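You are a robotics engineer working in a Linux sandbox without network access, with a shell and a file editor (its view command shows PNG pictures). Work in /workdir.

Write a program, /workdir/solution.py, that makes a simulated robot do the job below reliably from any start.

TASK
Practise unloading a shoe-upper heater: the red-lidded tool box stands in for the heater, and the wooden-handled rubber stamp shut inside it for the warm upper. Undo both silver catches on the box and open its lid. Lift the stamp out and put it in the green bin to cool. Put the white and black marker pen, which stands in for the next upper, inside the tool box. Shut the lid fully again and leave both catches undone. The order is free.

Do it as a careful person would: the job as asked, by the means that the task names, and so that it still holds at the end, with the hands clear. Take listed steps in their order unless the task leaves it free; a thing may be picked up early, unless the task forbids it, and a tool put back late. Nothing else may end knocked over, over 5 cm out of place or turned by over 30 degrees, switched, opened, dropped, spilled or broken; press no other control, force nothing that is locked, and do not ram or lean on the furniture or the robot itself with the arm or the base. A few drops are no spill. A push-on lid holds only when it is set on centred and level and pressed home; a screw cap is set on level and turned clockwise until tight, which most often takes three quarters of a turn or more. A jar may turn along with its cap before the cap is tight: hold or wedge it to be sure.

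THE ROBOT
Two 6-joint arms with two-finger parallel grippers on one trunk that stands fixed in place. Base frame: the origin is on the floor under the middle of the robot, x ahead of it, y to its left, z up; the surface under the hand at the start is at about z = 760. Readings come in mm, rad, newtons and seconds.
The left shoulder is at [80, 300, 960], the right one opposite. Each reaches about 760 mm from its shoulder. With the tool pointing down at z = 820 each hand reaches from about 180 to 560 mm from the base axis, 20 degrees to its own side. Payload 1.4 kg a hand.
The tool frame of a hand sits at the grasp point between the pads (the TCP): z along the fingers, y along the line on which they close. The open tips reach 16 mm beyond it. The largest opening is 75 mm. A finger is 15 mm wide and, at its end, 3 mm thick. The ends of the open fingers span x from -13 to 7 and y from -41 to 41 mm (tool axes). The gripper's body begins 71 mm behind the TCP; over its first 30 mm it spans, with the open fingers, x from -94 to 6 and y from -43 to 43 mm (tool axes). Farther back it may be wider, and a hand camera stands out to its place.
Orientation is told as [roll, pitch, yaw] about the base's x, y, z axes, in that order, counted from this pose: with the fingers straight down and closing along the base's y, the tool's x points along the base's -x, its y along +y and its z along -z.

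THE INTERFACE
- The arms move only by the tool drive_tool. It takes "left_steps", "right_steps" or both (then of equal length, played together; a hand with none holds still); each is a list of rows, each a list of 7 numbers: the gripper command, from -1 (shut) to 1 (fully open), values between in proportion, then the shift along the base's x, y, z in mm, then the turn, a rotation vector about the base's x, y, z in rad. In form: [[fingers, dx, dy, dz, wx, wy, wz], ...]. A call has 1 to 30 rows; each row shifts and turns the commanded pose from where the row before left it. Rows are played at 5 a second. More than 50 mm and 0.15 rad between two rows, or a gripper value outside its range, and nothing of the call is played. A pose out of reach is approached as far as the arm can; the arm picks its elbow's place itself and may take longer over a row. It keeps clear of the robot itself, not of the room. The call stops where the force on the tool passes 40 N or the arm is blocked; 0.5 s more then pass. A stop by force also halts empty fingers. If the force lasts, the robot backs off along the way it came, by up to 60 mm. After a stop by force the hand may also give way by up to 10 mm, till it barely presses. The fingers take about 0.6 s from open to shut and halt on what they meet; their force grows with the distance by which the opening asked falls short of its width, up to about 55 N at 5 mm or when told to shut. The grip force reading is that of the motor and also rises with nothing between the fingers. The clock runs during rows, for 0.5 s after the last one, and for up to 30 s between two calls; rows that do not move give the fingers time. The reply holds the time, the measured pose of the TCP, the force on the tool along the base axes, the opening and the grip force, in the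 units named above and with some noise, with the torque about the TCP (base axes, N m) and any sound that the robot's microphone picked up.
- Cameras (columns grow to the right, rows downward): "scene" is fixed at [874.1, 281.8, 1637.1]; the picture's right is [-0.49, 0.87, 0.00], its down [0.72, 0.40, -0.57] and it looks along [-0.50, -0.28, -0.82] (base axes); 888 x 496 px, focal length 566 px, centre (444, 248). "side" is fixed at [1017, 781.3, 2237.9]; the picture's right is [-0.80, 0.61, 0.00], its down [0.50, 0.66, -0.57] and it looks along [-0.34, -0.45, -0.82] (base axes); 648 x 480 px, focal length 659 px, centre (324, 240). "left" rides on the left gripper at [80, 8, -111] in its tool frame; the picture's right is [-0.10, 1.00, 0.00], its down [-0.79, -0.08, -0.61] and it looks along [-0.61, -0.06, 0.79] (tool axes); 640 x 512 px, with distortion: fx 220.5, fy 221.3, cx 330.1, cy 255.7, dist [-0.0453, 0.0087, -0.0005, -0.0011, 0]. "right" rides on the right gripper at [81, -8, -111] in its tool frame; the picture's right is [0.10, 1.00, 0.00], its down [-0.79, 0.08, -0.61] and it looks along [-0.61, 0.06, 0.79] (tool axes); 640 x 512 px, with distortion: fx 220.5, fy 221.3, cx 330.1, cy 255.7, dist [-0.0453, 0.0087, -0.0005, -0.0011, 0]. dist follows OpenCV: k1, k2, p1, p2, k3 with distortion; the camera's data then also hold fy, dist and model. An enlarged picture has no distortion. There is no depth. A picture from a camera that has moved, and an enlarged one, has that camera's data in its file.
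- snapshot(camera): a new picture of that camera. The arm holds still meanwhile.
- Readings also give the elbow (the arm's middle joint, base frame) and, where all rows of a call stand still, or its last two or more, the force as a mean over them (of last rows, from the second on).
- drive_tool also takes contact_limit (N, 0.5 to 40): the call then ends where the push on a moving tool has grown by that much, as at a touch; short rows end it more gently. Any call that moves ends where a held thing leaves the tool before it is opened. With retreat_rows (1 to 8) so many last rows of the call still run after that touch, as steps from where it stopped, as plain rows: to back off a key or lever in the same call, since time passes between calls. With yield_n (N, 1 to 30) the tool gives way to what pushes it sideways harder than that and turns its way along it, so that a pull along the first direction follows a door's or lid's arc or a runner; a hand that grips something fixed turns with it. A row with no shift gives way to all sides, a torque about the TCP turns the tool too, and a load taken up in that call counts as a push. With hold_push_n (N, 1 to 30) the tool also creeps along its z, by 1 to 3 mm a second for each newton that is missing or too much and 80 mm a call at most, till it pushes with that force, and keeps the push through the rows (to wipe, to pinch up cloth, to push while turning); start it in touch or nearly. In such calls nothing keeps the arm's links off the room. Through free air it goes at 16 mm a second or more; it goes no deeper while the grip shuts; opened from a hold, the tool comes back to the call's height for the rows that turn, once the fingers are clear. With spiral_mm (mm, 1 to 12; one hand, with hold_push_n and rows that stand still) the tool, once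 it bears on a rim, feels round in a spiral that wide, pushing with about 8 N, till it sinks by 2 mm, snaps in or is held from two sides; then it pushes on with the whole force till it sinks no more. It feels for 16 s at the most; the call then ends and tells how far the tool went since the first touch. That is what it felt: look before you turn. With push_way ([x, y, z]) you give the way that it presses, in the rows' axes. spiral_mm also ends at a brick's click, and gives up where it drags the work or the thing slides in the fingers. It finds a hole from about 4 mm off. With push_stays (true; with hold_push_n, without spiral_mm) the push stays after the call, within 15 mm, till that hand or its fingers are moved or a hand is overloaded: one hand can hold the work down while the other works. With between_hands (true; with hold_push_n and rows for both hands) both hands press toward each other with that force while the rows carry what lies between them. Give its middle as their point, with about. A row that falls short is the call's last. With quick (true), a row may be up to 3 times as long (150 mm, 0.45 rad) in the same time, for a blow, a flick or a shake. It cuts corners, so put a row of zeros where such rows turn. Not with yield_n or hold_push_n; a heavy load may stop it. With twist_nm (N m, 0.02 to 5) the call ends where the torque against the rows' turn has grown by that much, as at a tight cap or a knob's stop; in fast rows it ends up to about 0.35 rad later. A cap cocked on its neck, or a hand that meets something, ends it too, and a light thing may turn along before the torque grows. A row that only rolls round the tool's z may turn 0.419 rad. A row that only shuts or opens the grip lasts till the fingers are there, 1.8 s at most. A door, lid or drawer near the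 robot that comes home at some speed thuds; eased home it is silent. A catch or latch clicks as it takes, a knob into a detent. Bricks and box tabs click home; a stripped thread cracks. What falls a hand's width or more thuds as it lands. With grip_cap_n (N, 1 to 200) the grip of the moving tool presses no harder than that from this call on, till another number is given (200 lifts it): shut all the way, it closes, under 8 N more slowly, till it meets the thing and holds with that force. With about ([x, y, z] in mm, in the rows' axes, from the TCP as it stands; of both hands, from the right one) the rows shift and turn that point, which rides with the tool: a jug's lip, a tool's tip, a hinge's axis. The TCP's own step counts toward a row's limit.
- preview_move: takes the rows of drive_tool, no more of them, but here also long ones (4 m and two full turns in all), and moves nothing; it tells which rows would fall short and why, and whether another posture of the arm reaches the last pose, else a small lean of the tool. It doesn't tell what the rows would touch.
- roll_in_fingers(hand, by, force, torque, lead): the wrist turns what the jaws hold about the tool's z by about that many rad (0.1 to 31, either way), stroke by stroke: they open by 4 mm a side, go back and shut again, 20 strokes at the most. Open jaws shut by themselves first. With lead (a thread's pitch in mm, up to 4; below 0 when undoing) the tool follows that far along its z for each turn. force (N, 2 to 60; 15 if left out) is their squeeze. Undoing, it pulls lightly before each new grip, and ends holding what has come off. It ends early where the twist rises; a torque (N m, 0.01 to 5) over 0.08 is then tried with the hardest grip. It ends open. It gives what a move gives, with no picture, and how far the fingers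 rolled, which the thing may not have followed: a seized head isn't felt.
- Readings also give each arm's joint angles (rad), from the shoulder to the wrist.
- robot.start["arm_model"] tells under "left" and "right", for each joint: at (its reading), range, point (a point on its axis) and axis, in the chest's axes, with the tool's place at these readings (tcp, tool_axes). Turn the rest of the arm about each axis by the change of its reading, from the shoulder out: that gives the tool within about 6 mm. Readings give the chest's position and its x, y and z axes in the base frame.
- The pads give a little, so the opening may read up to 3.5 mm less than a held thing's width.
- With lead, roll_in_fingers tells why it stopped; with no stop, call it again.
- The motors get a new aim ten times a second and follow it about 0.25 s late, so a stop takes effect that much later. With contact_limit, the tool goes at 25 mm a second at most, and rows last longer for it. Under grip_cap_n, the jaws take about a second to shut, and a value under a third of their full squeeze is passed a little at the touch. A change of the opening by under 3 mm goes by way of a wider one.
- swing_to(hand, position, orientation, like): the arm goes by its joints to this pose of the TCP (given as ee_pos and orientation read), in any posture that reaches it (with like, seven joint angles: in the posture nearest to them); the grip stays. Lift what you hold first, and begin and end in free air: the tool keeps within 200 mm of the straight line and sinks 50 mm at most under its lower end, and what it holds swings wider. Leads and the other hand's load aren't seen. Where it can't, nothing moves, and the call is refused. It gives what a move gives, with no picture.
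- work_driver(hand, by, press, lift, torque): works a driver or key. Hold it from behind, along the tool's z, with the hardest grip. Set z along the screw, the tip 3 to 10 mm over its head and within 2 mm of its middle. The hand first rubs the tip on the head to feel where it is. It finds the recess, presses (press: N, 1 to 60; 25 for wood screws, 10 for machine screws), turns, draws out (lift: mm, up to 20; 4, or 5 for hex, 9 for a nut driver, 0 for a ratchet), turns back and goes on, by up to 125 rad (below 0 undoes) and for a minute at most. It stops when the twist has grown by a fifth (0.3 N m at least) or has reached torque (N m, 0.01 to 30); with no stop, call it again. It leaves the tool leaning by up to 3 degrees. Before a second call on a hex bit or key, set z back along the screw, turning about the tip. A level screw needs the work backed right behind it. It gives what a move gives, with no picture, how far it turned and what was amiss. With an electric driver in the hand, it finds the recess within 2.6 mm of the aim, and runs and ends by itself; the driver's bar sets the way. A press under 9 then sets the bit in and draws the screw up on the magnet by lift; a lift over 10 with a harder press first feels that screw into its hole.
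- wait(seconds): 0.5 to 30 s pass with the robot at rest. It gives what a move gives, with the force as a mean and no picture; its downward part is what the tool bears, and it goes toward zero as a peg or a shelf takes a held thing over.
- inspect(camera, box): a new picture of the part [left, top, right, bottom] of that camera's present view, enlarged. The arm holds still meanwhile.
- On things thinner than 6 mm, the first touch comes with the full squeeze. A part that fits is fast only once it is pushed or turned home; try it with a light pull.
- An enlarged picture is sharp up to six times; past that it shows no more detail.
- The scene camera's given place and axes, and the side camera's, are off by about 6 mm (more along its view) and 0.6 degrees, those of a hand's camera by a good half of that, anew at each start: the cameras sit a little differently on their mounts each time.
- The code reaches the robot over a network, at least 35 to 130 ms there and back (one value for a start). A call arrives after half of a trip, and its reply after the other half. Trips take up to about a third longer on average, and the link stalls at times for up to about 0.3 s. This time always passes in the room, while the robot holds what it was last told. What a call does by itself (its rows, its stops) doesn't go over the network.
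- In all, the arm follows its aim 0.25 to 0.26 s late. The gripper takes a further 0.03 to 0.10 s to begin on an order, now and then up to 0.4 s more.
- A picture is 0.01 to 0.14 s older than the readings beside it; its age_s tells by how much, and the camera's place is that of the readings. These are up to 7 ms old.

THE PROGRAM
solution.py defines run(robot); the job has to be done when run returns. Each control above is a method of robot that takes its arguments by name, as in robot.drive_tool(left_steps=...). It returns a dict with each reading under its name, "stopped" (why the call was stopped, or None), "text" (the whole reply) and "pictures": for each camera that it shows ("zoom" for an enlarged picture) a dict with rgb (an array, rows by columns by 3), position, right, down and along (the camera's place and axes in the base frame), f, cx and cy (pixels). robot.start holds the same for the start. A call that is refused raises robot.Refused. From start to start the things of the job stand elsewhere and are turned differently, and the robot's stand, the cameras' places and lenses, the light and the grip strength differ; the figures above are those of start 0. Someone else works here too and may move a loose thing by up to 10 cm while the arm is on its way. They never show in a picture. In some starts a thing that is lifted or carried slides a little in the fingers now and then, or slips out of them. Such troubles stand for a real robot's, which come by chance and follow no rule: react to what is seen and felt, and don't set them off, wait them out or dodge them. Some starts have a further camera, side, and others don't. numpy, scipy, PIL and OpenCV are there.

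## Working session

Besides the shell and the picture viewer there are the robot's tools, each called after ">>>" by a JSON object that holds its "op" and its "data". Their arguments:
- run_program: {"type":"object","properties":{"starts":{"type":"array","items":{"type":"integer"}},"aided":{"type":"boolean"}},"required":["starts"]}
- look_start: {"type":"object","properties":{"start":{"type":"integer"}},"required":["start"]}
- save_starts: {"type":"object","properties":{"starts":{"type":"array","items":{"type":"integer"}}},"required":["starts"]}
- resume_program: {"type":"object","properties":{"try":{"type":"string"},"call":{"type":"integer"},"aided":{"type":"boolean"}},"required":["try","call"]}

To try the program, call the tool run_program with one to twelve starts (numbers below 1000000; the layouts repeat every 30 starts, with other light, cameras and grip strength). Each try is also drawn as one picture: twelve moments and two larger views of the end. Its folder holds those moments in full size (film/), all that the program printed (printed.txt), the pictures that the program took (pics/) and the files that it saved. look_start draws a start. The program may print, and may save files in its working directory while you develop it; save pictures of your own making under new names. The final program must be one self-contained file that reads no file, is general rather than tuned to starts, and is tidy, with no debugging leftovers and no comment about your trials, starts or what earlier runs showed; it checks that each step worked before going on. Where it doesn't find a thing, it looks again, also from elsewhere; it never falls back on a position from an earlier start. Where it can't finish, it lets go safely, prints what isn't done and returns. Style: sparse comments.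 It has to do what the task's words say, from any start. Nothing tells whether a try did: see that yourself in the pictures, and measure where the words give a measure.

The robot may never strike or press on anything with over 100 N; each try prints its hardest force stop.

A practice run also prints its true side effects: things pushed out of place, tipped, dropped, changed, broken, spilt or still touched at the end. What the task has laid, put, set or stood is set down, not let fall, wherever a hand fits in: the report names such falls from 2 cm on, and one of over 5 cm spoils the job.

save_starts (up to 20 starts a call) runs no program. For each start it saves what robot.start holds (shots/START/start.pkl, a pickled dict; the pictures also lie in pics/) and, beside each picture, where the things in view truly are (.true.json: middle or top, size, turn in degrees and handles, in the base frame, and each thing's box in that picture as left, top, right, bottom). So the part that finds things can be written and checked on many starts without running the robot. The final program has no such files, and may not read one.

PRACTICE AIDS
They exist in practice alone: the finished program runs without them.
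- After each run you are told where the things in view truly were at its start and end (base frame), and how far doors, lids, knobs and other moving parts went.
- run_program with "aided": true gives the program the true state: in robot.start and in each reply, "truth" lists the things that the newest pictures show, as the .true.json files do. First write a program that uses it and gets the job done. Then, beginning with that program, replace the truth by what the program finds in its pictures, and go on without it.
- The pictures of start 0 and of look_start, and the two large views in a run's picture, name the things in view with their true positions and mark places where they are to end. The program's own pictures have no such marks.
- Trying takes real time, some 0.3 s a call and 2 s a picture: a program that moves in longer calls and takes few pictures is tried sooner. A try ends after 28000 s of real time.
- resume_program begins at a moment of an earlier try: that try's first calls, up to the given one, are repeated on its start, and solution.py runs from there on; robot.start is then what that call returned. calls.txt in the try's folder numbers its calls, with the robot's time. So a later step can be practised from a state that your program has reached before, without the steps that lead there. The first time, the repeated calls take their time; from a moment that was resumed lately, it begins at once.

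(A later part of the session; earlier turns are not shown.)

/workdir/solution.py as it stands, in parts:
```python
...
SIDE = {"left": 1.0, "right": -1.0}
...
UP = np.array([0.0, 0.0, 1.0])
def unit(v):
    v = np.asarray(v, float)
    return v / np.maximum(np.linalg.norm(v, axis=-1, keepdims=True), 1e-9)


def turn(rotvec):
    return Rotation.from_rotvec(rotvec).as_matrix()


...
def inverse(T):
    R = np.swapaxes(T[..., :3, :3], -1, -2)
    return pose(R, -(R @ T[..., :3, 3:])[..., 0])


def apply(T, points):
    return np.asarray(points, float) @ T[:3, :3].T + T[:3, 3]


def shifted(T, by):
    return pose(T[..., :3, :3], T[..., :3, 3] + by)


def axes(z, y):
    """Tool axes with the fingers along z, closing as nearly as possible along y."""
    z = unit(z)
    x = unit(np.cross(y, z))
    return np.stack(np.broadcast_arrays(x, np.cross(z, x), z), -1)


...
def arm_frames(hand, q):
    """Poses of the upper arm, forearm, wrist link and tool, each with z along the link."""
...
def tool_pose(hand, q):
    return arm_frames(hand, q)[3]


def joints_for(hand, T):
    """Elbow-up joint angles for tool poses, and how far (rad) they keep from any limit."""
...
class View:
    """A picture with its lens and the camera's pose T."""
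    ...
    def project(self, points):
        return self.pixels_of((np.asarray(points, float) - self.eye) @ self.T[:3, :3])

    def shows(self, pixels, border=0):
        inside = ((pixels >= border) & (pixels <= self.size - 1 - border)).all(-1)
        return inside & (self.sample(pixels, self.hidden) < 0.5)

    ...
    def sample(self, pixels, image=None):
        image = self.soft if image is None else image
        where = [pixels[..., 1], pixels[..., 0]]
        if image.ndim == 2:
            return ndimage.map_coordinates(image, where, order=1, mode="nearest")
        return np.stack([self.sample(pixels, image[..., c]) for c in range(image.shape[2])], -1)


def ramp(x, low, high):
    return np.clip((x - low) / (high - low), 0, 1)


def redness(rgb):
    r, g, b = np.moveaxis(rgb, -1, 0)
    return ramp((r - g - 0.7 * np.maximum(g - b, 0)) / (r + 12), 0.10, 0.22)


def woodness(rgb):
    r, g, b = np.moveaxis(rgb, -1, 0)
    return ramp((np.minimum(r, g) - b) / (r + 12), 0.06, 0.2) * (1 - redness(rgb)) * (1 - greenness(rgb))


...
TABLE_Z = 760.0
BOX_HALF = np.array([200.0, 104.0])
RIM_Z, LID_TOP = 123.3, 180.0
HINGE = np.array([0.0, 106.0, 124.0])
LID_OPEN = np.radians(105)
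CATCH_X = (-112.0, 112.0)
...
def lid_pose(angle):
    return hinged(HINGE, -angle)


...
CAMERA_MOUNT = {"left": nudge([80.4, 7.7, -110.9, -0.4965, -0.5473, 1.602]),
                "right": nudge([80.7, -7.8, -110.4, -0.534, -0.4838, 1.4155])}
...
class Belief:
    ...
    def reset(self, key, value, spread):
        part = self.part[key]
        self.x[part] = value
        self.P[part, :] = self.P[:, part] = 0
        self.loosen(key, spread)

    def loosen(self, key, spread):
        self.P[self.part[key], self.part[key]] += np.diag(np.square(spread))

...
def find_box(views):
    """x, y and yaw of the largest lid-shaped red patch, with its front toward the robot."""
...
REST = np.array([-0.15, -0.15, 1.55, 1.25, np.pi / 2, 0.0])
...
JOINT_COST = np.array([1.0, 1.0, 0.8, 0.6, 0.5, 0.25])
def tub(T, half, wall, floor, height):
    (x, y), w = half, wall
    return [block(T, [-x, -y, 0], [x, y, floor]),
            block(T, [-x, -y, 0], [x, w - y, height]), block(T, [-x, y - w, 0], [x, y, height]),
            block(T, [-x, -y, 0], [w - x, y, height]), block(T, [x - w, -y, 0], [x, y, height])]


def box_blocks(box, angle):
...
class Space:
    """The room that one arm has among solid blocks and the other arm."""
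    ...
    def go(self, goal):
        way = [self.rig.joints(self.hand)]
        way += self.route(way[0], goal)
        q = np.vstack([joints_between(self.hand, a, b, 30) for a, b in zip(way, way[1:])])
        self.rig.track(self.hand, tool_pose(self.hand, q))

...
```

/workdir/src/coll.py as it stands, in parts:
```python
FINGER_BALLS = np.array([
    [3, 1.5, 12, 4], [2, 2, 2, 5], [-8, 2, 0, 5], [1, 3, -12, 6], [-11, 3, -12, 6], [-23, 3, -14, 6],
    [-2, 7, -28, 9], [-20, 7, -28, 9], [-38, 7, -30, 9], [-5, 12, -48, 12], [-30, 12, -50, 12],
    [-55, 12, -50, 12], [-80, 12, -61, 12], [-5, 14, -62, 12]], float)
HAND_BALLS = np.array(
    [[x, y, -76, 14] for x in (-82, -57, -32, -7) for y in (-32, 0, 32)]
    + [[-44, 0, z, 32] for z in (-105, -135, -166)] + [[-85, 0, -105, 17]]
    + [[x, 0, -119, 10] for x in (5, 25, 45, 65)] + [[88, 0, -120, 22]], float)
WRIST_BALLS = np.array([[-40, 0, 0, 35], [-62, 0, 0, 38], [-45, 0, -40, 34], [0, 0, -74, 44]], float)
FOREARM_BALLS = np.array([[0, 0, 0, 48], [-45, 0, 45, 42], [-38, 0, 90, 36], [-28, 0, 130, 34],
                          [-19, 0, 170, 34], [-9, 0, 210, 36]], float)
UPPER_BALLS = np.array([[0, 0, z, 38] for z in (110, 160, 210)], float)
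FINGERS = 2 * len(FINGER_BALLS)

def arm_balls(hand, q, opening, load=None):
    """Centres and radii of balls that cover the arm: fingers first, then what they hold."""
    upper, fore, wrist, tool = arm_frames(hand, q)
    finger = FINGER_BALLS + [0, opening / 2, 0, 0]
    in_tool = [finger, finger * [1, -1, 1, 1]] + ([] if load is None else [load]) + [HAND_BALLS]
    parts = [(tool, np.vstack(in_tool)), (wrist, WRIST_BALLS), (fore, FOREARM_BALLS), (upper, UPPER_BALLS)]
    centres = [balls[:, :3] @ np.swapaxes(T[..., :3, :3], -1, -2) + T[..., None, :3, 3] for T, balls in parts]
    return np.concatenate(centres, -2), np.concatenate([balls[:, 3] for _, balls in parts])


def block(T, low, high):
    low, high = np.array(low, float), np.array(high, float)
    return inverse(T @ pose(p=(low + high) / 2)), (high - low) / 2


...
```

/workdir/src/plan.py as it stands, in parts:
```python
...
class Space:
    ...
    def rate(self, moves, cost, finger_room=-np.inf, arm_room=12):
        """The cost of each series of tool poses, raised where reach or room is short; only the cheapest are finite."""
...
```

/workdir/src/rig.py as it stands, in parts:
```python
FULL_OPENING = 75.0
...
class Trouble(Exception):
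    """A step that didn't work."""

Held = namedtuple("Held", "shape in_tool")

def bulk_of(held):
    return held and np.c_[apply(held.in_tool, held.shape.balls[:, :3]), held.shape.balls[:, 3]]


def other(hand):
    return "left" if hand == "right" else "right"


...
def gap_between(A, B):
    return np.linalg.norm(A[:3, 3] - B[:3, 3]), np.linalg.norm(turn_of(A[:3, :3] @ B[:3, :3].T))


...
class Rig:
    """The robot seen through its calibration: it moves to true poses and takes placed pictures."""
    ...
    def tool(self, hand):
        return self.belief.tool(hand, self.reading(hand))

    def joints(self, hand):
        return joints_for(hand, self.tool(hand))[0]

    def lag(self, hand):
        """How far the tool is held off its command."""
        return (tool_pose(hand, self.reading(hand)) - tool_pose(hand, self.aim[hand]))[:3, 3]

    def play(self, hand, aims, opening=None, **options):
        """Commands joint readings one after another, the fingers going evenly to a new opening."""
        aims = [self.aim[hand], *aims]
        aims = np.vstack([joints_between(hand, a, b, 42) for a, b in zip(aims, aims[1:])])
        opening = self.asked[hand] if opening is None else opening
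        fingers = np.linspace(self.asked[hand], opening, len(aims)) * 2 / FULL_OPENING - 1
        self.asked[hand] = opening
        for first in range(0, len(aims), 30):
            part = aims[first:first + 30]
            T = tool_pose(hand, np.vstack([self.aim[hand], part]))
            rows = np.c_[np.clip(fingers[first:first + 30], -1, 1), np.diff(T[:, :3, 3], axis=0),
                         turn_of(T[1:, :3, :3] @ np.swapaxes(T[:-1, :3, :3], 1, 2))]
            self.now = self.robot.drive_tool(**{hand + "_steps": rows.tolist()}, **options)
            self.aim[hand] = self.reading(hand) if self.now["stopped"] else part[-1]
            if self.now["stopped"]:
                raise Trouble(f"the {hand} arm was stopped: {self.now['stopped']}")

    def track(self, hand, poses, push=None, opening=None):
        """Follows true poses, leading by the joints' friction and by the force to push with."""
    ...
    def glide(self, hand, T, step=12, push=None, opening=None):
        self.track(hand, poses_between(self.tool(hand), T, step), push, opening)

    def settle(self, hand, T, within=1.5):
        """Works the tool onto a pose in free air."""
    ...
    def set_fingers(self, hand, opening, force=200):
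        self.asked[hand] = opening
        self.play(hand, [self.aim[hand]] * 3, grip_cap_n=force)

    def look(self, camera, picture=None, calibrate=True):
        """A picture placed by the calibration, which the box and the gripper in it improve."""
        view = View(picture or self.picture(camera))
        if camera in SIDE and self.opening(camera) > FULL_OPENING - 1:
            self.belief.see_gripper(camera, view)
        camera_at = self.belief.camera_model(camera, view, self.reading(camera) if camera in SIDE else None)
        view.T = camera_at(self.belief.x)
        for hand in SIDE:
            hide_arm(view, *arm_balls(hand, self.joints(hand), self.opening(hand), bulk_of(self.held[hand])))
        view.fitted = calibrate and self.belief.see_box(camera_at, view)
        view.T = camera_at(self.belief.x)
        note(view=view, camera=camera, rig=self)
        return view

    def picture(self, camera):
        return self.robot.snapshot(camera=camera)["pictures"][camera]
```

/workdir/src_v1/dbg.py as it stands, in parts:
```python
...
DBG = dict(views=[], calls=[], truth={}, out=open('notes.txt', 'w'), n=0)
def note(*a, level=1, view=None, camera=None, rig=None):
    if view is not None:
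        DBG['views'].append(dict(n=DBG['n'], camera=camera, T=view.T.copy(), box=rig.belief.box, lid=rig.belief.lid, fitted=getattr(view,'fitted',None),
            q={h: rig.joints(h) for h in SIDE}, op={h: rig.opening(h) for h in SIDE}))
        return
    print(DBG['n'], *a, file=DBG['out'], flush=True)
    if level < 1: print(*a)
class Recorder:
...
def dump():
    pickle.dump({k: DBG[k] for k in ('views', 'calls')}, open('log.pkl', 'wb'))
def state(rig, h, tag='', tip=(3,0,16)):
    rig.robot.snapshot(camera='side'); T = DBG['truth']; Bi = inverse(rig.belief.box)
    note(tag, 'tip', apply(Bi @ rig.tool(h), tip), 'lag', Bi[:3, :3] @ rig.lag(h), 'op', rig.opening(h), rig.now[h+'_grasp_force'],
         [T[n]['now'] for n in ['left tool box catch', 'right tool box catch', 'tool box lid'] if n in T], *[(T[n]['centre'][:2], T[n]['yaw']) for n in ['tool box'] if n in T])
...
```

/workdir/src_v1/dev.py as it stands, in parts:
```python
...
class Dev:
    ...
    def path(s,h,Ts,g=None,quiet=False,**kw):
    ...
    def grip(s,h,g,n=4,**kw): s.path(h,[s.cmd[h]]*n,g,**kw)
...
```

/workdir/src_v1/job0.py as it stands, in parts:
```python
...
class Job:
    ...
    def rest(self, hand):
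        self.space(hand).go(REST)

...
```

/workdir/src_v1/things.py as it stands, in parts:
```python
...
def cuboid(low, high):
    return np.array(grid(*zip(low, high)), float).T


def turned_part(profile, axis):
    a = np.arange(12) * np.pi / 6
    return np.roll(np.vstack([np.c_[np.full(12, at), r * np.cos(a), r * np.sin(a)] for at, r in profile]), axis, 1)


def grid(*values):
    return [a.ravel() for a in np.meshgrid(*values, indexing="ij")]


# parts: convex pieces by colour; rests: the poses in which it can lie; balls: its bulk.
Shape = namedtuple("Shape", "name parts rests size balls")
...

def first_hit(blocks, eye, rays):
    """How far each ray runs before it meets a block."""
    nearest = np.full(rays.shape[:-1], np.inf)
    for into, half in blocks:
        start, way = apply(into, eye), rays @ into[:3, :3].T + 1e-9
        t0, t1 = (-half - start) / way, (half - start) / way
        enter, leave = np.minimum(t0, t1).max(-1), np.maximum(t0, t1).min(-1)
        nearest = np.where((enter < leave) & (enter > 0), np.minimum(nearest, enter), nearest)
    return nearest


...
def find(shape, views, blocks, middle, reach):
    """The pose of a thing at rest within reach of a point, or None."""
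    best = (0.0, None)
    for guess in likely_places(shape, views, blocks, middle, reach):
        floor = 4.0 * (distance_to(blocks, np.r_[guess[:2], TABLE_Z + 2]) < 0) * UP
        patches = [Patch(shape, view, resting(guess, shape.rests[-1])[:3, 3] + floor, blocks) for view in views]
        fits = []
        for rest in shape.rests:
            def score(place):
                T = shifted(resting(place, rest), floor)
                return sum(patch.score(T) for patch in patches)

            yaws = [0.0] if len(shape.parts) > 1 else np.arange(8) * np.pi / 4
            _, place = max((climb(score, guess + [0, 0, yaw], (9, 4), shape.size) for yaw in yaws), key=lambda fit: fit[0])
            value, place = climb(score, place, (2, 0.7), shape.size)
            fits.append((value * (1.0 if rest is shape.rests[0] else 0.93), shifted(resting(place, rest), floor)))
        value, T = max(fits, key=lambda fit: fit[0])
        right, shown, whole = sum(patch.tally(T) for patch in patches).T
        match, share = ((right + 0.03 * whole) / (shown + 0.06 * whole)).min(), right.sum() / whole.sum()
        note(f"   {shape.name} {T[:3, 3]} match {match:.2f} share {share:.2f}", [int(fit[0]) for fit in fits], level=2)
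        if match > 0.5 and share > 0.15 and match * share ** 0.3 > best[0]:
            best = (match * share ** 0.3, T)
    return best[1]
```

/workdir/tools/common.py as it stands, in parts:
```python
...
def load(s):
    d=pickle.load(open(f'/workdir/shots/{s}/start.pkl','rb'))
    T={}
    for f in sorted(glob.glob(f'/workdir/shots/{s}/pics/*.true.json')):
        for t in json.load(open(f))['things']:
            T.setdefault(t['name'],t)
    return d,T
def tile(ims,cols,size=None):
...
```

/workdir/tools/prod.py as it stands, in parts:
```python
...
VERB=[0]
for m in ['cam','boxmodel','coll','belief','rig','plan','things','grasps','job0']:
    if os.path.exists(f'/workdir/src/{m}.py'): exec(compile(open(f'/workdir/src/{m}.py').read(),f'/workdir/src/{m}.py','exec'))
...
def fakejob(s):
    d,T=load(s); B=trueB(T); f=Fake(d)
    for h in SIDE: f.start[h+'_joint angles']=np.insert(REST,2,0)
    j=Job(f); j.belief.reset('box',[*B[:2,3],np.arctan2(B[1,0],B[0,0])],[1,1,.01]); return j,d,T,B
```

```bash
cd /workdir && python3 - <<'E'
t=open('src/things.py').read()
i=t.index('# parts: convex'); k=t.index('def first_hit')
t=t[:i]+'''class Shape:
    """parts: convex pieces by colour; rests: the poses in which it can lie; balls: its bulk; widths: in a sound grip."""

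    def __init__(self, name, size, parts, rests, balls=(), widths=None):
        self.name, self.size, self.parts, self.rests = name, size, parts, rests
        self.balls, self.widths = np.array(balls, float), widths


PEN = Shape(
    "marker pen", 70,
    {pen_white: [turned_part([(-60, 8.3), (21, 8.3)], 0)], pen_black: [turned_part([(24, 9), (66, 9)], 0)]},
    [pose(p=[0, 0, 9])], [[x, 0, 0, 9] for x in range(-60, 61, 15)], (11, 22))
STAMP = Shape(
    "stamp", 50,
    {stamp_wood: [cuboid([-30, -15.5, -35], [30, 15.5, -17]), turned_part([(-17, 8), (0, 6.5)], 2),
                  turned_part([(0, 6.5), (17, 14), (24, 15), (32, 12.5), (38.5, 4)], 2)]},
    [pose(p=[0, 0, 39]), pose(turn([np.pi / 2, 0, 0]), [0, 0, 16]), pose(turn([0, 1.95, 0]), [0, 0, 23])],
    [[x, y, -29, 10] for x in (-22, 0, 22) for y in (-7, 7)] + [[0, 0, -5, 9], [0, 0, 23, 16]], (8, 40))
BIN = Shape(
    "green bin", 100,
    {bin_green: [cuboid([-51, -73, -35], [51, 71, -3]), cuboid([-54, 66, -20], [54, 74, 35]),
                 cuboid([-54, -72, -20], [-49, 74, 35]), cuboid([49, -72, -20], [54, 74, 35])]},
    [pose(p=[0, 0, 35])])
BIN_HALF, BIN_HEIGHT, FLOOR = np.array([55.0, 75.0]), 70.0, 4.0


'''+t[k:]
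t=t.replace("floor = 4.0 * (","floor = FLOOR * (")
open('src/things.py','w').write(t)
E
cat > src/grasps.py <<'E'
TIP = np.array([3.0, 0.0, 16.0])
KNOB = np.array([0.0, 0.0, 23.0])
KNOB_IN_TOOL = np.array([-6.0, 0.0, 1.0])


def with_tip(R, point, tip=TIP):
    return pose(R, point - (R @ np.asarray(tip, float)[..., None])[..., 0])


def euler(order, *degrees):
    angles = np.stack(np.broadcast_arrays(*degrees), -1)
    return Rotation.from_euler(order, angles.reshape(-1, 3), degrees=True).as_matrix().reshape(angles.shape + (3,))


def leaning(tilt, heading, roll=0.0):
    """Tool axes tilted from straight down toward a heading (from +y toward -x), the camera behind unless rolled."""
    return euler("ZXZ", heading, tilt, roll) @ axes(-UP, [-1, 0, 0])


def lowest_fingertip(R, opening):
    return (R @ cuboid([-4, -opening / 2 - 2.5, 16], [6, opening / 2 + 2.5, 16]).T)[..., 2, :].min(-1)


def on_pen(along, pitch, lean, flip, depth=None):
    """Tool poses in the pen's frame; without a depth, the fingertips just clear the bench."""
    R = euler("XYZ", lean, pitch, flip) @ axes(-UP, [0, 1, 0])
    back = (8 + lowest_fingertip(R, 17)) / R[:, 2, 2] if depth is None else np.full(len(R), 16.0 - depth)
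    return pose(R, np.outer(along, [1, 0, 0]) - R[..., 2] * back[:, None])


def pen_grasps(T):
    """Tool poses on a lying pen, their cost, and the pen's pose in the tool once the jaws have turned it square."""
    along, pitch, lean, flip, skew = grid([-45, -22, 0, 22, 45], np.arange(-50, 51, 10), np.arange(-25, 26, 5),
                                          [0, 180], np.arange(-30, 31, 10))
    hold, spot = on_pen(along, pitch, lean, flip), np.outer(along, [1, 0, 0])
    cost = (along / 40) ** 2 + (pitch / 60) ** 2 + (lean / 13) ** 2 + (skew / 20) ** 2
    return (T @ with_tip(euler("ZXZ", skew, 0, 0), spot, spot) @ hold, cost,
            inverse(hold) @ pose(euler("XYZ", lean, 0, 0)))


def stamp_grasps(T):
    tilt, heading, roll = grid(np.arange(0, 56, 5), np.arange(0, 360, 10), np.arange(-180, 180, 30))
    R = leaning(tilt, heading, roll)
    knob = apply(T, KNOB)
    grasps = with_tip(R, knob + UP * 3 * (T[2, 2] < 0.7), KNOB_IN_TOOL)
    return grasps, (tilt / 45) ** 2 + (R[:, 2, 1] / 0.5) ** 2, inverse(grasps) @ T


GRASPS = {PEN: pen_grasps, STAMP: stamp_grasps}


def places_for(held, spots, spot_cost, carried):
    """Poses of a held thing, now with the axes carried, when it is set down on spots, and their cost."""
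    leans = np.arange(-30, 31, 10) if held.shape is PEN else [0]
    k, yaw, lean = grid(np.arange(len(spots)), np.arange(0, 360, 7.5), leans)
    R = euler("ZXZ", yaw, lean, 0)
    if held.shape is STAMP:
        up = UP if carried[2, 2] > 0.6 else unit(carried[2] * [1, 1, 0])
        R = R @ axes(up, np.cross(up, [0.3, 0.5, 0.8])).T
    height = -(held.shape.balls[:, :3] @ R[:, 2].T - held.shape.balls[:, 3:]).min(0)
    tools = pose(R) @ inverse(held.in_tool)
    height = np.maximum(height, -tools[:, 2, 3] - lowest_fingertip(tools[:, :3, :3], held.shape.widths[1]))
    return pose(R, spots[k] + np.outer(height, UP)), spot_cost[k] + (lean / 30) ** 2


def ways_up(T, heights):
    """For each pose, first the way straight up from it, then the way back along the fingers."""
    back = UP - (T[:, :3, 2] * [1, 1, 0]) / np.maximum(-T[:, 2:3, 2], 0.6)
    return np.concatenate([np.stack([shifted(T, height * way) for height in heights], 1) for way in (UP, back)])
E
cat > src/scene.py <<'E'
POSTURES = np.random.default_rng(2).uniform([-0.4, -0.4, 0.6, -1.3, 0.7, -1.7], [1.1, 1.3, 2.6, 1.4, 2.4, 1.7], (60000, 6))
GAZE = unit([0, -0.4, 1])
# Places to look from and at, in the box's frame.
BOX_SIGHTS = [("left", [-60, -260, 380], [0, 0, 150]), ("left", [200, -260, 330], [0, 0, 150])]
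BENCH_SIGHTS = [("right", [380, -60, 330], [240, 0, 40]), ("right", [310, 130, 330], [200, 130, 30])]
MORE_SIGHTS = [("right", [220, 150, 340], [120, 200, 0]), ("right", [330, 20, 230], [340, 80, 0]),
               ("left", [0, -90, 330], [0, 20, 0]), ("right", [120, -30, 330], [20, 0, 0]),
               ("left", [150, -230, 250], [180, -130, 0])]


def inside(frame, half, T):
    return T is not None and (np.abs(apply(inverse(frame), T[:3, 3])[:2]) < half).all()


class Scene:
    """What is known of the box and the things round it."""

    def __init__(self, robot):
        self.rig = Rig(robot)
        self.belief = self.rig.belief
        self.where = {PEN: None, STAMP: None, BIN: None}
        self.bench_views = []

    @property
    def box(self):
        return self.belief.box

    @property
    def lid_is_open(self):
        return self.belief.lid > 1

    def stamp_is_in_bin(self):
        return self.where[BIN] is not None and inside(self.where[BIN], BIN_HALF - 8, self.where[STAMP])

    def pen_is_in_box(self):
        return inside(self.box, BOX_HALF - 8, self.where[PEN])

    def containers(self, lid=None):
        blocks = box_blocks(self.box, self.belief.lid if lid is None else lid)
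        if self.where[BIN] is not None:
            blocks += tub(shifted(self.where[BIN], -UP * BIN_HEIGHT / 2), BIN_HALF, 4, FLOOR, BIN_HEIGHT)
        return blocks

    def space(self, hand, lid=None, without=None, mate_joints=REST):
        """The room for an arm; the cluttered back of the bench counts as solid."""
        blocks, back = self.containers(lid), 290.0
        for shape in (PEN, STAMP):
            T, balls = self.where[shape], shape.balls
            if T is not None:
                back = max(back, apply(inverse(self.box), T[:3, 3])[1] + 70)
                if shape is not without:
                    blocks.append(block(T, (balls[:, :3] - balls[:, 3:]).min(0), (balls[:, :3] + balls[:, 3:]).max(0)))
        blocks.append(block(self.box, [-900, back, 0], [600, 900, 420]))
        return Space(self.rig, hand, blocks, mate_joints)

    def swing(self, hand, q):
        if np.abs(self.rig.joints(hand) - q).max() > 0.03:
            self.space(hand, mate_joints=self.rig.joints(other(hand))).go(q)

    def reach(self, hand, T):
        """Takes one tool to a pose through free air, with the other arm out of the way."""
        self.swing(other(hand), REST)
        self.swing(hand, joints_for(hand, T)[0])

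    def look_from(self, hand, eye, target):
        eye, target = apply(self.box, [eye, target])
        C = tool_pose(hand, POSTURES) @ CAMERA_MOUNT[hand]
        askew = np.arccos((unit(target - C[:, :3, 3]) * (C[:, :3, :3] @ GAZE)).sum(1))
        cost = (np.linalg.norm(C[:, :3, 3] - eye, axis=1) / 60 + (askew / 0.3) ** 2
                + np.linalg.norm((POSTURES - self.rig.joints(hand)) * JOINT_COST, axis=1))
        T = tool_pose(hand, POSTURES[np.argsort(cost)[:1000]])
        cost = self.space(hand).rate(T[:, None], np.sort(cost)[:1000], 45, 35)
        if np.isinf(cost.min()):
            raise Trouble("there is no place to look from")
        self.reach(hand, T[cost.argmin()])
        return self.rig.look(hand)

    def overview(self):
        return [self.rig.look(camera) for camera in self.rig.fixed_cameras]

    def survey(self):
        rig = self.rig
        pictures = rig.robot.start["pictures"]
        place = find_box([View(pictures[camera]) for camera in rig.fixed_cameras])
        if place is None:
            raise Trouble("the tool box can't be seen")
        self.belief.reset("box", place, [15, 15, 0.06])
        for camera in rig.fixed_cameras + list(SIDE):
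            rig.look(camera, pictures[camera])
        self.bench_views = [self.look_from(*sight) for sight in BENCH_SIGHTS]
        for sight in BOX_SIGHTS:
            self.look_from(*sight)
        self.bench_views += self.overview()
        for shape in (BIN, PEN):
            self.where[shape] = self.spot(shape, self.bench_views, apply(self.box, [200, 50, 0]), 350)
            note("survey", shape.name, off(self, shape))

    def spot(self, shape, views, middle, reach):
        blocks = box_blocks(self.box, self.belief.lid) if shape is BIN else self.containers()
        return find(shape, views, blocks, middle, reach)

    def seek(self, shape):
        """Looks for a thing from one place after another."""
        for sight in BENCH_SIGHTS + MORE_SIGHTS:
            views = [self.look_from(*sight), self.rig.look("scene")]
            self.where[shape] = self.spot(shape, views, apply(self.box, [150, 30, 0]), 420)
            note("seek", shape.name, off(self, shape))
            if self.where[shape] is not None:
                return
        raise Trouble(f"the {shape.name} can't be found")

    def look_again(self, hand, *shapes):
        """Finds things anew near where they were; one that is gone is forgotten."""
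        views = [self.rig.look(hand), self.rig.look("scene")]
        for shape in shapes:
            if self.where[shape] is not None:
                found = self.spot(shape, views, self.where[shape][:3, 3], 140)
                if found is not None or shape is not BIN:
                    self.where[shape] = found
                note("again", shape.name, found is not None and off(self, shape))

    def bareness(self, points):
        """From 0 to 1, how surely the bench is bare at these points; the pen's own place counts as bare."""
        wood, count = 0.0, 0.05
        for view in self.bench_views:
            pixels = view.project(points)
            shown = view.shows(pixels) & np.isinf(first_hit(self.containers(0), view.eye, unit(points - view.eye)))
            wood, count = wood + shown * woodness(view.sample(pixels)), count + shown
        return wood / count

    def read_lid(self, hand):
        """Tells from where the red is whether the lid is open or shut, and places the box anew."""
        cameras = self.rig.fixed_cameras + [hand]
        pictures = [self.rig.picture(camera) for camera in cameras]
        views = [self.rig.look(camera, picture, False) for camera, picture in zip(cameras, pictures)]
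        red = []
        for angle in (0, LID_OPEN):
            points = apply(self.box @ lid_pose(angle), np.stack(grid(np.arange(-170, 171, 10), np.arange(-90, 50, 10), [155]), 1))
            red.append(np.concatenate([redness(view.sample(view.project(points)))[view.shows(view.project(points))]
                                       for view in views] + [[0]]).mean())
        self.belief.reset("lid", LID_OPEN * (red[1] > red[0]), [0.002])
        for spread in ([3, 3, 0.012], [15, 15, 0.06]):
            self.belief.loosen("box", spread)
            if sum(self.rig.look(camera, picture).fitted for camera, picture in zip(cameras, pictures)) > 1:
                break
        note("read_lid", np.round(red, 2).tolist(), spread, truth(self))
E
cat > src/lid.py <<'E'
LID_RADIUS, LID_BALANCE, LID_WEIGHT = 208.0, 70.0, 3.4


def cheapest(options, complaint):
    """Of (costs, ...) tuples, the one with the lowest cost, with that cost's index in place of the costs."""
    costs, *rest = min(options, key=lambda option: option[0].min())
    note("   cheapest", complaint, [round(float(option[0].min()), 1) for option in options])
    if np.isinf(costs.min()):
        raise Trouble(complaint)
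    return (costs.argmin(), *rest)


def catch_is_undone(scene, view, x):
    """A fastened catch hides the red of the lid above the rim."""
    pixels = view.project(apply(scene.box, np.stack(grid(x + np.arange(-8, 9, 2), [-104], np.arange(125, 148)), 1)))
    note("catch red", x, round(redness(view.sample(pixels)).mean(), 2), truth(scene))
    return redness(view.sample(pixels)).mean() > 0.3


def undo_catch(scene, x):
    """Presses the catch's tab until it snaps out, then folds the catch down."""
    rig = scene.rig
    tilt, heading = grid([35, 45, 55, 65], np.arange(-30, 31, 10))
    stops = [[x, -150, 200], [x, -121, 158], [x, -121, 142], [x, -160, 160], [x, -127, 138], [x, -142, 104]]
    moves = with_tip(leaning(tilt, heading)[:, None], np.array(stops))
    cost = np.abs(tilt - 45) / 20 + np.abs(heading) / 20
    k, hand = cheapest([(scene.space(hand).rate(scene.box @ moves, cost + 5 * (hand == "right")), hand) for hand in SIDE],
                       "a catch is out of reach")
    above, over, tab, aside, behind, down = moves[k]
    scene.reach(hand, scene.box @ above)
    if catch_is_undone(scene, rig.look(hand), x):
        return
    rig.set_fingers(hand, 0, 10)
    for aim_y in (0, 3, -3, 5):
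        rig.glide(hand, scene.box @ over)
        rig.look(hand)
        rig.settle(hand, scene.box @ shifted(over, [0, aim_y, 0]))
        pressed = scene.box @ shifted(tab, [0, aim_y, 0])
        rig.glide(hand, pressed, 6)
        for force in (3, 5, 6.5, 8, 10, 12):
            rig.track(hand, [pressed], scene.box[:3, :3] @ [0, -0.5 * (force - 3), -force])
            if apply(inverse(scene.box) @ rig.tool(hand), TIP)[1] < -135:
                break
        note(f"snap {force}", apply(inverse(scene.box) @ rig.tool(hand), TIP))
        for T, step in ((aside, 20), (over, 20), (behind, 12), (down, 8), (above, 25)):
            rig.glide(hand, scene.box @ T, step)
        scene.belief.loosen("box", [1, 1, 0.004])
        if catch_is_undone(scene, rig.look(hand), x):
            rig.set_fingers(hand, FULL_OPENING)
            return
    raise Trouble("a catch stays fastened")


def at_lid_edge(grip, angle, depth, opening, tilt=None):
    """The tool astride the lid's front wall, whose edge lies on the lower pad that far from its tip."""
    x, roll, low_heading, high_heading, high_tilt = grip
    if tilt is None:
        tilt = np.interp(angle, [4, 15, 45, 62, 72, 85], [72, 90, 92, 96, 99, 92])
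        tilt = tilt + (high_tilt - 92) * ramp(angle, 85, 105)
    heading = low_heading + (high_heading - low_heading) * ramp(angle, 50, 105)
    R = euler("XZX", tilt - 90, heading, 0) @ leaning(90, 0, roll)
    pad = np.stack(np.broadcast_arrays(0, -np.sign(R[..., 2, 1]) * opening / 2, 16 - depth), -1)
    edge = np.stack(np.broadcast_arrays(x, HINGE[1] - LID_RADIUS, RIM_Z), -1)
    return with_tip(R, apply(lid_pose(np.radians(angle)), edge), pad)


class LidStroke:
    """One hand's way with the lid's edge round the hinge."""

    def __init__(self, scene, places, widest):
        self.scene, self.rig = scene, scene.rig
        grips = np.array(grid(places, [90, -90], [-15, 0, 15, 30], np.arange(-20, 41, 10), [72, 80, 88]), float)
        x, roll, low_heading, high_heading, high_tilt = grips
        options = []
        for hand in SIDE:
            cost = ((x != 0) + (roll < 0) / 4 + (low_heading / 15) ** 2 + (high_heading / 30) ** 2
                    + ((high_heading - low_heading) / 30) ** 2 + (high_tilt - 72) / 30)
            for angle, depths, opening in ((widest, (-25, 28), 45), (62, (30,), 20), (30, (32,), 75), (1, (-30, 10), 75)):
                space = scene.space(hand, np.radians(angle))
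                space.opening = opening
                moves = np.stack([at_lid_edge(grips, angle, depth, opening) for depth in depths], 1)
                cost = cost + space.rate(scene.box @ moves, np.where(np.isinf(cost), np.inf, 0), arm_room=3) / 2
            options.append((cost, hand))
        k, self.hand = cheapest(options, "the lid is out of reach")
        self.grip = grips[:, k]
        note("stroke", self.hand, self.grip)

    def pose(self, angle, depth, opening=FULL_OPENING, tilt=None, shift=(0, 0, 0)):
        return self.scene.box @ shifted(at_lid_edge(self.grip, angle, depth, opening, tilt), shift)

    def bearing(self, angle, ahead):
        """The force that holds the lid, sloping that much toward the hinge."""
        a = np.radians(angle)
        moment = LID_WEIGHT * np.sin(np.radians(LID_BALANCE) - a)
        return self.scene.box[:3, :3] @ [0, ahead, 1] * moment / (np.cos(a) + ahead * np.sin(a))

    def carry(self, angle, depth, opening=FULL_OPENING, ahead=0.0, tilt=None, share=1.0):
        """Moves with the lid's edge resting on the lower pad."""
        self.rig.glide(self.hand, self.pose(angle, depth, opening, tilt), 8, share * self.bearing(angle, ahead), opening)
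        note_lid(self, ("carry", angle, depth))

    def swing(self, angle, depth):
        """Moves with the lid's wall pinched. A pinch that thins as the wall turns in it stops a move, harmlessly."""
        for _ in range(4):
            try:
                T = self.pose(angle, depth, self.rig.opening(self.hand))
                self.rig.glide(self.hand, T, 6, self.bearing(angle, np.tan(np.radians(angle))))
                note_lid(self, ("swing", angle, depth))
                return
            except Slip:
                continue

    def depth(self):
        """How far from its tip the lower pad meets the arc of the lid's edge."""
        T = inverse(self.scene.box) @ self.rig.tool(self.hand)
        tip = (apply(T, [0, -np.sign(T[2, 1]) * self.rig.opening(self.hand) / 2, 16]) - HINGE)[1:]
        depths = np.arange(0, 48)
        return depths[np.abs(np.linalg.norm(tip - np.outer(depths, T[1:3, 2]), axis=1) - LID_RADIUS).argmin()]


def open_lid(scene):
    """Lifts the lid on one pad, pinches its wall before it tips over, and lays it back."""
    for widest in (101, 95, 88, 80):
        try:
            stroke = LidStroke(scene, [0], widest)
            break
        except Trouble:
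            if widest == 80:
                raise
    rig, hand = scene.rig, stroke.hand
    scene.reach(hand, stroke.pose(0, 0, shift=[0, -38, 27]))
    rig.look(hand)
    rig.glide(hand, stroke.pose(0, 0, shift=[0, -23, -11]))
    rig.look(hand)
    rig.settle(hand, stroke.pose(0, 0, shift=[0, -23, -11]))
    rig.glide(hand, stroke.pose(0, 0, shift=[0, -3, -10]), 6)
    inward = scene.box[:3, :3] @ [0, 1.3, 0]
    rig.track(hand, [stroke.pose(0, 0, shift=[0, -2, -8])], inward)
    rig.track(hand, [stroke.pose(0, 0, shift=[0, -2, z]) for z in (-3, 0)], inward + np.outer([1.5, 3], UP))
    for angle in (4, 10, 20, 30):
        a = np.radians(angle)
        rig.glide(hand, stroke.pose(angle, -1), 10, stroke.bearing(angle, np.tan(a)) + inward * np.cos(a) - 1.3 * UP * np.sin(a))
        note_lid(stroke, ("lift", angle))
    stroke.carry(42, max(stroke.depth(), 20), 55, 0.5)
    stroke.carry(54, max(stroke.depth(), 24), 30, 0.5)
    stroke.carry(62, max(stroke.depth(), 26), 16, 0.5)
    rig.set_fingers(hand, 0, 10)
    for angle in (72, 80):
        stroke.swing(angle, 28)
    rig.set_fingers(hand, 0, 18)
    for angle in ((80 + widest) / 2, widest):
        stroke.swing(angle, 28)
    rig.set_fingers(hand, 50)
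    rig.glide(hand, stroke.pose(widest, -50, 35), 20)
    rig.set_fingers(hand, FULL_OPENING)
    scene.read_lid(hand)
    if not scene.lid_is_open:
        raise Trouble("the lid didn't open")


def shut_lid(scene):
    """Draws the lid over its balance in a pinch, lowers it on one pad and slips that out at the rim."""
    stroke = LidStroke(scene, [0, 20, 65, 155], 105)
    rig, hand = scene.rig, stroke.hand
    wall = 12 if abs(stroke.grip[0]) < 35 else 3
    astride = [0, 0, wall / 2 - 20]
    scene.reach(hand, stroke.pose(105, -35, 45, shift=astride))
    rig.look(hand)
    rig.set_fingers(hand, 45)
    rig.settle(hand, stroke.pose(105, -35, 45, shift=astride), 3)
    rig.glide(hand, stroke.pose(105, 25, 45, shift=astride))
    rig.set_fingers(hand, 0, 25)
    note_lid(stroke, "pinch")
    for angle in (100, 94, 86):
        stroke.swing(angle, 23)
    rig.set_fingers(hand, 0, 10)
    for angle in (75, 64):
        stroke.swing(angle, 23)
    rig.set_fingers(hand, 0, 6)
    stroke.swing(55, 23)
    rig.asked[hand] = rig.opening(hand) + 3
    stroke.carry(46, max(stroke.depth(), 23) + 5, 45)
    stroke.carry(30, max(stroke.depth(), 28) + 2)
    depth = max(stroke.depth(), 28)
    stroke.carry(16, depth, tilt=82)
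    scene.belief.reset("lid", np.radians(15), [0.05])
    scene.belief.loosen("box", [3, 3, 0.012])
    stroke.carry(12, depth, tilt=73)
    scene.belief.reset("lid", np.radians(12), [0.04])
    rig.look("scene")
    rig.look(hand)
    note("half", np.degrees(scene.belief.lid), truth(scene))
    for angle, depth, share in ((9, 15, 1), (3, 12, 0.8), (1.2, 9, 0.5), (1, 4, 0.5), (1, 0, 0.5), (0.8, -4, 0.5), (0, -6, 0.3)):
        stroke.carry(angle, depth, tilt=73, share=share)
    rig.glide(hand, stroke.pose(0, -7, shift=[0, -2, -7]), 4)
    note_lid(stroke, "down")
    rig.glide(hand, stroke.pose(0, -7, shift=[0, -20, -7]), 8)
    rig.glide(hand, stroke.pose(0, -50), 15)
    scene.read_lid(hand)
    if scene.lid_is_open:
        raise Trouble("the lid didn't shut")
E
cat > src/carry.py <<'E'
GRIP_FORCE = 35
STOPS_ABOVE = (0, 32, 90)


def clearance_for(shape):
    return shape.widths[1] + 20


def rate_ways(space, tools, cost):
    """Costs of the ways down to tool poses; those that the hand already stands over come cheaper."""
    moves = ways_up(tools, (8, *STOPS_ABOVE[1:]))
    now = space.rig.tool(space.hand)
    away = np.linalg.norm(moves[:, 1:, :3, 3] - now[:3, 3], axis=-1).min(1) / 30
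    away += np.linalg.norm(moves[:, 0, :3, :3] - now[:3, :3], axis=(1, 2)) / 0.4
    return space.rate(moves, np.tile(cost, 2) + np.minimum(away, 1.0), 1, 8)


def grasp_options(scene, shape, lid=None):
    """For each hand: the costs of the grasps on a thing, the hand, the ways down to them and the thing in the tool."""
    grasps, cost, in_tool = GRASPS[shape](scene.where[shape])
    options = []
    for hand in SIDE:
        space = scene.space(hand, lid, shape)
        space.opening, space.load = clearance_for(shape), None
        options.append((rate_ways(space, grasps, cost), hand, ways_up(grasps, STOPS_ABOVE), np.tile(in_tool, (2, 1, 1))))
    return options


def place_option(scene, hand, held, places, cost, lid=None):
    tools = places @ inverse(held.in_tool)
    space = scene.space(hand, lid, held.shape)
    space.opening, space.load = clearance_for(held.shape) - 8, bulk_of(held)
    return rate_ways(space, tools, cost), hand, ways_up(tools, STOPS_ABOVE)


def in_bin(scene, hand, held, carried):
    x, y = grid([-8, 0, 8], [-24, -12, 0, 12, 24])
    spots = apply(scene.where[BIN], np.c_[x, y, 0 * x + FLOOR - BIN_HEIGHT / 2])
    return place_option(scene, hand, held, *places_for(held, spots, (x / 10) ** 2 + (y / 25) ** 2, carried))


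def in_box(scene, hand, held, carried):
    x, y = grid(np.arange(-75, 76, 25), np.arange(-30, 46, 15))
    spots = apply(scene.box, np.c_[x, y, 0 * x + FLOOR])
    return place_option(scene, hand, held, *places_for(held, spots, (x / 200) ** 2 + (y / 100) ** 2, carried))


def on_bench(scene, hand, held, carried):
    """Bare places beside the box that stay within reach when its lid is open."""
    x, y = grid(np.arange(240, 421, 15), np.arange(-90, 226, 15))
    places, cost = places_for(held, apply(scene.box, np.c_[x, y, 0 * x]), np.hypot(x - 290, y - 130) / 100, carried)
    keep = joints_for(hand, places @ inverse(held.in_tool))[1] > 0.15
    places, cost = places[keep], cost[keep]
    footprint = np.stack(grid(np.linspace(-1.15, 1.15, 9) * held.shape.size, [-24, 0, 24], [0]), 1)
    points = footprint @ np.swapaxes(places[:, :3, :3], 1, 2) + places[:, None, :3, 3]
    points[..., 2] = TABLE_Z
    cost = cost + 12 * (1 - scene.bareness(points)).mean(1)
    return place_option(scene, hand, held, places, cost, LID_OPEN)


def plan_grasp(scene, shape):
    options = grasp_options(scene, shape)
    if shape is STAMP:
        for costs, hand, ways, in_tool in options:
            onward, total = {}, np.full(len(costs), np.inf)
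            for k in np.argsort(costs):
                if costs[k] >= total.min() or len(onward) > 15:
                    break
                lie = tuple(in_tool[k, :3, 2].round(2) + 0.0)
                if lie not in onward:
                    onward[lie] = in_bin(scene, hand, Held(shape, in_tool[k]), scene.where[shape][:3, :3])[0].min() - 1
                total[k] = costs[k] + onward[lie]
            costs[:] = total
    k, hand, ways, in_tool = cheapest(options, f"the {shape.name} can't be grasped where it lies")
    note("   grasp", hand, k, in_tool[k, :3, 3], "z", ways[k, 0, :3, 2] @ scene.box[:3, :3] * 10, "y", ways[k, 0, :3, 1] @ scene.box[:3, :3] * 10)
    return hand, ways[k], in_tool[k]


def approach(scene, plan, shapes):
    """Brings a hand down a planned way to its last stop, looking and planning anew at each."""
    stop = None
    for _ in range(7):
        hand, way, *rest = plan()
        shift, angle = gap_between(scene.rig.tool(hand), way[stop or 2])
        stop = stop - 1 if stop and shift < 22 and angle < 0.3 else 2
        if stop == 0:
            scene.rig.settle(hand, way[1])
            return (hand, way, *rest)
        if stop == 1:
            if not scene.rig.held[hand]:
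                scene.rig.set_fingers(hand, clearance_for(shapes[-1]))
            scene.rig.glide(hand, way[1], 15)
        else:
            scene.reach(hand, way[2])
        scene.look_again(hand, *shapes)
        if scene.where[shapes[-1]] is None:
            raise Trouble(f"the {shapes[-1].name} is no longer where it was")
    raise Trouble(f"the hand doesn't get over the {shapes[-1].name}")


def grips(rig, hand, shape):
    return shape.widths[0] < rig.opening(hand) < shape.widths[1]


def pick(scene, shape):
    rig = scene.rig
    hand, way, in_tool = approach(scene, lambda: plan_grasp(scene, shape), (BIN, shape))
    rig.glide(hand, way[0], 8)
    if scene.where[shape][2, 3] < TABLE_Z + 30:
        rig.track(hand, [shifted(way[0], -2 * UP)], -1.5 * UP)
    else:
        rig.settle(hand, way[0], 2)
    note("down", (rig.tool(hand) - way[0])[:3, 3])
    rig.set_fingers(hand, 0, GRIP_FORCE)
    note("gripped", rig.opening(hand), (rig.tool(hand) - way[0])[:3, 3])
    if not grips(rig, hand, shape):
        rig.set_fingers(hand, clearance_for(shape))
        rig.glide(hand, way[2], 15)
        raise Trouble(f"the grip missed the {shape.name}")
    rig.held[hand], scene.where[shape] = Held(shape, in_tool), None
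    rig.glide(hand, way[2], 15)


def put(scene, hand, destination):
    """Sets down what a hand holds, lets go once it bears, and looks where it has come to rest."""
    rig, held = scene.rig, scene.rig.held[hand]
    carried = (rig.tool(hand) @ held.in_tool)[:3, :3]

    def plan():
        k, _, ways = cheapest([destination(scene, hand, held, carried)], f"there is no way to set the {held.shape.name} down")
        note("   place", apply(inverse(scene.box) @ ways[k, 0], held.in_tool[:3, 3]), "z", ways[k, 0, :3, 2] @ scene.box[:3, :3] * 10, "y", ways[k, 0, :3, 1] @ scene.box[:3, :3] * 10)
        return hand, ways[k]

    _, way = approach(scene, plan, (BIN,))
    rig.glide(hand, way[0], 8)
    rig.track(hand, [shifted(way[0], -3 * UP)], -1.0 * UP)
    note("set down", (rig.tool(hand) - way[0])[:3, 3], rig.lag(hand))
    if rig.tool(hand)[2, 3] > way[0, 2, 3] + 18:
        rig.glide(hand, way[2], 15)
        raise Trouble(f"the {held.shape.name} met something on its way down")
    rig.set_fingers(hand, 0, 5)
    rig.release(hand, clearance_for(held.shape) - 8)
    scene.where[held.shape] = way[0] @ held.in_tool
    rig.glide(hand, way[2], 12)
    rig.set_fingers(hand, FULL_OPENING)
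    scene.look_again(hand, BIN, held.shape)


def plan_handover(scene, giver):
    """Poses of both tools with the pen between them over the box, and the pen's pose in the taker."""
    taker, in_giver = other(giver), scene.rig.held[giver].in_tool
    along, pitch, lean, flip = grid(np.arange(-48, 49, 8), [10, 20], [-125, -105, -90, 90, 105, 125], [0, 180])
    takes = on_pen(along, np.where(flip, 1, -1) * pitch, lean, flip, 13)
    given, radii = tool_balls(30)[:, :3], tool_balls(30)[:, 3]
    room = np.array([(np.linalg.norm(apply(in_giver @ T, tool_balls(50)[:, :3])[:, None] - given, axis=-1)
                      - radii[:, None] - radii).min() for T in takes])
    cost = (along / 40) ** 2 + ((np.abs(lean) - 90) / 40) ** 2 + np.where(room > 6, np.maximum(16 - room, 0) / 6, np.inf)
    best = [k for side in (-1, 1) for way in (0, 180)
            for k in np.argsort(np.where((np.sign(lean) == side) & (flip == way), cost, np.inf))[:2]]
    k, x, y, z, yaw, rise, roll = grid(best, [60, 130], [-70, -20], [190, 240], np.arange(0, 360, 20),
                                       np.arange(-40, 41, 20), np.arange(-80, 81, 20))
    pens = scene.box @ pose(euler("ZYX", yaw, rise, roll), np.c_[x, y, z])
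    moves = {giver: (pens @ inverse(in_giver))[:, None] @ pose(p=np.outer([0, -70], UP)),
             taker: (pens @ takes[k])[:, None] @ pose(p=np.outer([0, -70], UP))}
    cost = cost[k] + (rise / 60) ** 2 + (z - 190) / 100
    for hand in SIDE:
        q, slack = joints_for(hand, moves[hand])
        cost = np.where(slack.min(1) > 0.15, cost + np.linalg.norm((q[:, 0] - REST) * JOINT_COST, axis=1), np.inf)
    picks = np.argsort(cost)[:600]
    cost = cost[picks] + sum(scene.space(hand).rate(moves[hand][picks], np.zeros(len(picks)), 25, 25) for hand in SIDE)
    for n in picks[np.argsort(cost)[:np.isfinite(cost).sum()]]:
        (a, ra), (b, rb) = (arm_balls(hand, joints_for(hand, moves[hand][n, 0])[0], 30) for hand in SIDE)
        if (np.linalg.norm(a[FINGERS:, None] - b[FINGERS:], axis=-1) - ra[FINGERS:, None] - rb[FINGERS:]).min() > 20:
            note("handover", [v[k[n]] for v in (along, pitch, lean, flip, room.round())], [v[n] for v in (x, y, z, yaw, rise, roll)])
            return moves[giver][n], moves[taker][n], inverse(takes[k[n]]) @ pose(euler("XYZ", lean[k[n]], 0, 0))
    raise Trouble("the hands can't meet to pass the pen")


def pass_pen(scene, giver):
    rig, taker = scene.rig, other(giver)
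    (give, give_back), (take, take_back), in_taker = plan_handover(scene, giver)
    scene.reach(giver, give)
    rig.look(giver)
    rig.settle(giver, give)
    scene.swing(taker, joints_for(taker, take_back)[0])
    rig.look(taker)
    rig.set_fingers(taker, 50)
    take = rig.tool(giver) @ inverse(give) @ take
    rig.glide(taker, take)
    rig.settle(taker, take, 2)
    rig.set_fingers(taker, 0, GRIP_FORCE)
    note("taken", rig.opening(taker), rig.opening(giver), rig.lag(taker), rig.lag(giver))
    if not grips(rig, taker, PEN):
        rig.set_fingers(taker, 50)
        rig.glide(taker, take_back, 20)
        raise Trouble("the other hand missed the pen")
    rig.held[taker] = Held(PEN, in_taker)
    rig.release(giver, 32)
    rig.glide(giver, give_back, 20)
    rig.set_fingers(giver, FULL_OPENING)
E
cat > src/job.py <<'E'
class Job:
    """Picks each next step from what is seen and held, so that a failed step is simply made up for."""

    def __init__(self, robot):
        self.scene = Scene(robot)
        self.rig = self.scene.rig
        self.surveyed = self.catches_undone = self.was_opened = False

    def undo_catches(self):
        for x in CATCH_X[::-1]:
            undo_catch(self.scene, x)
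        self.catches_undone = True

    def open_box(self):
        scene = self.scene
        if not self.catches_undone:
            self.undo_catches()
        self.catches_undone = False
        open_lid(scene)
        if not self.was_opened:
            views = [scene.look_from("left", [30, -110, 330], [20, 10, 20]), self.rig.look("scene")]
            scene.where[STAMP] = scene.spot(STAMP, views, scene.box[:3, 3], BOX_HALF[0])
            note("stamp", off(scene, STAMP))
            self.was_opened = True

    def pen_cost(self, lid):
        return min(option[0].min() for option in grasp_options(self.scene, PEN, lid))

    def deliver(self, hand):
        scene = self.scene
        if self.rig.held[hand].shape is STAMP:
            put(scene, hand, in_bin)
        elif not scene.lid_is_open:
            put(scene, hand, on_bench)
        elif hand == "right":
            pass_pen(scene, hand)
        else:
            put(scene, hand, in_box)

    def step(self):
        """Does what is due next; True once nothing is."""
        scene, rig = self.scene, self.rig
        for hand, held in rig.held.items():
            if held and not grips(rig, hand, held.shape):
                rig.held[hand] = None
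            if not rig.held[hand] and rig.asked[hand] < FULL_OPENING:
                rig.set_fingers(hand, FULL_OPENING)
        holder = next((hand for hand in SIDE if rig.held[hand]), None)
        if not self.surveyed:
            scene.survey()
            self.surveyed = True
        elif scene.where[BIN] is None:
            scene.seek(BIN)
        elif holder:
            self.deliver(holder)
        elif scene.stamp_is_in_bin() and scene.pen_is_in_box():
            if scene.lid_is_open:
                shut_lid(scene)
            elif not self.catches_undone:
                self.undo_catches()
            else:
                return True
        elif scene.lid_is_open and scene.where[STAMP] is None:
            scene.seek(STAMP)
        elif scene.lid_is_open and not scene.stamp_is_in_bin():
            pick(scene, STAMP)
        elif scene.where[PEN] is None:
            scene.seek(PEN)
        elif scene.lid_is_open:
            if np.isfinite(self.pen_cost(LID_OPEN)):
                pick(scene, PEN)
            else:
                shut_lid(scene)
        elif scene.pen_is_in_box() or self.pen_cost(LID_OPEN) < self.pen_cost(0) + 2:
            self.open_box()
        else:
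            pick(scene, PEN)
        return False

    def work(self):
        troubles = 0
        for _ in range(60):
            try:
                checkpoint(self)
                if self.step():
                    break
            except (Trouble, self.rig.robot.Refused) as trouble:
                print("Trouble:", trouble)
                note("TROUBLE", trouble)
                troubles += 1
                if troubles >= 4:
                    break
        for hand in SIDE:
            self.scene.swing(hand, REST)
E
python3 - <<'E'
c=open('src/coll.py').read()
i=c.index('def arm_balls'); k=c.index('def block(')
c=c[:i]+'''def tool_balls(opening, load=None):
    finger = FINGER_BALLS + [0, opening / 2, 0, 0]
    return np.vstack([finger, finger * [1, -1, 1, 1]] + ([] if load is None else [load]) + [HAND_BALLS])


def arm_balls(hand, q, opening, load=None):
    """Centres and radii of balls that cover the arm: fingers first, then what they hold."""
    parts = list(zip(arm_frames(hand, q)[::-1], (tool_balls(opening, load), WRIST_BALLS, FOREARM_BALLS, UPPER_BALLS)))
    centres = [balls[:, :3] @ np.swapaxes(T[..., :3, :3], -1, -2) + T[..., None, :3, 3] for T, balls in parts]
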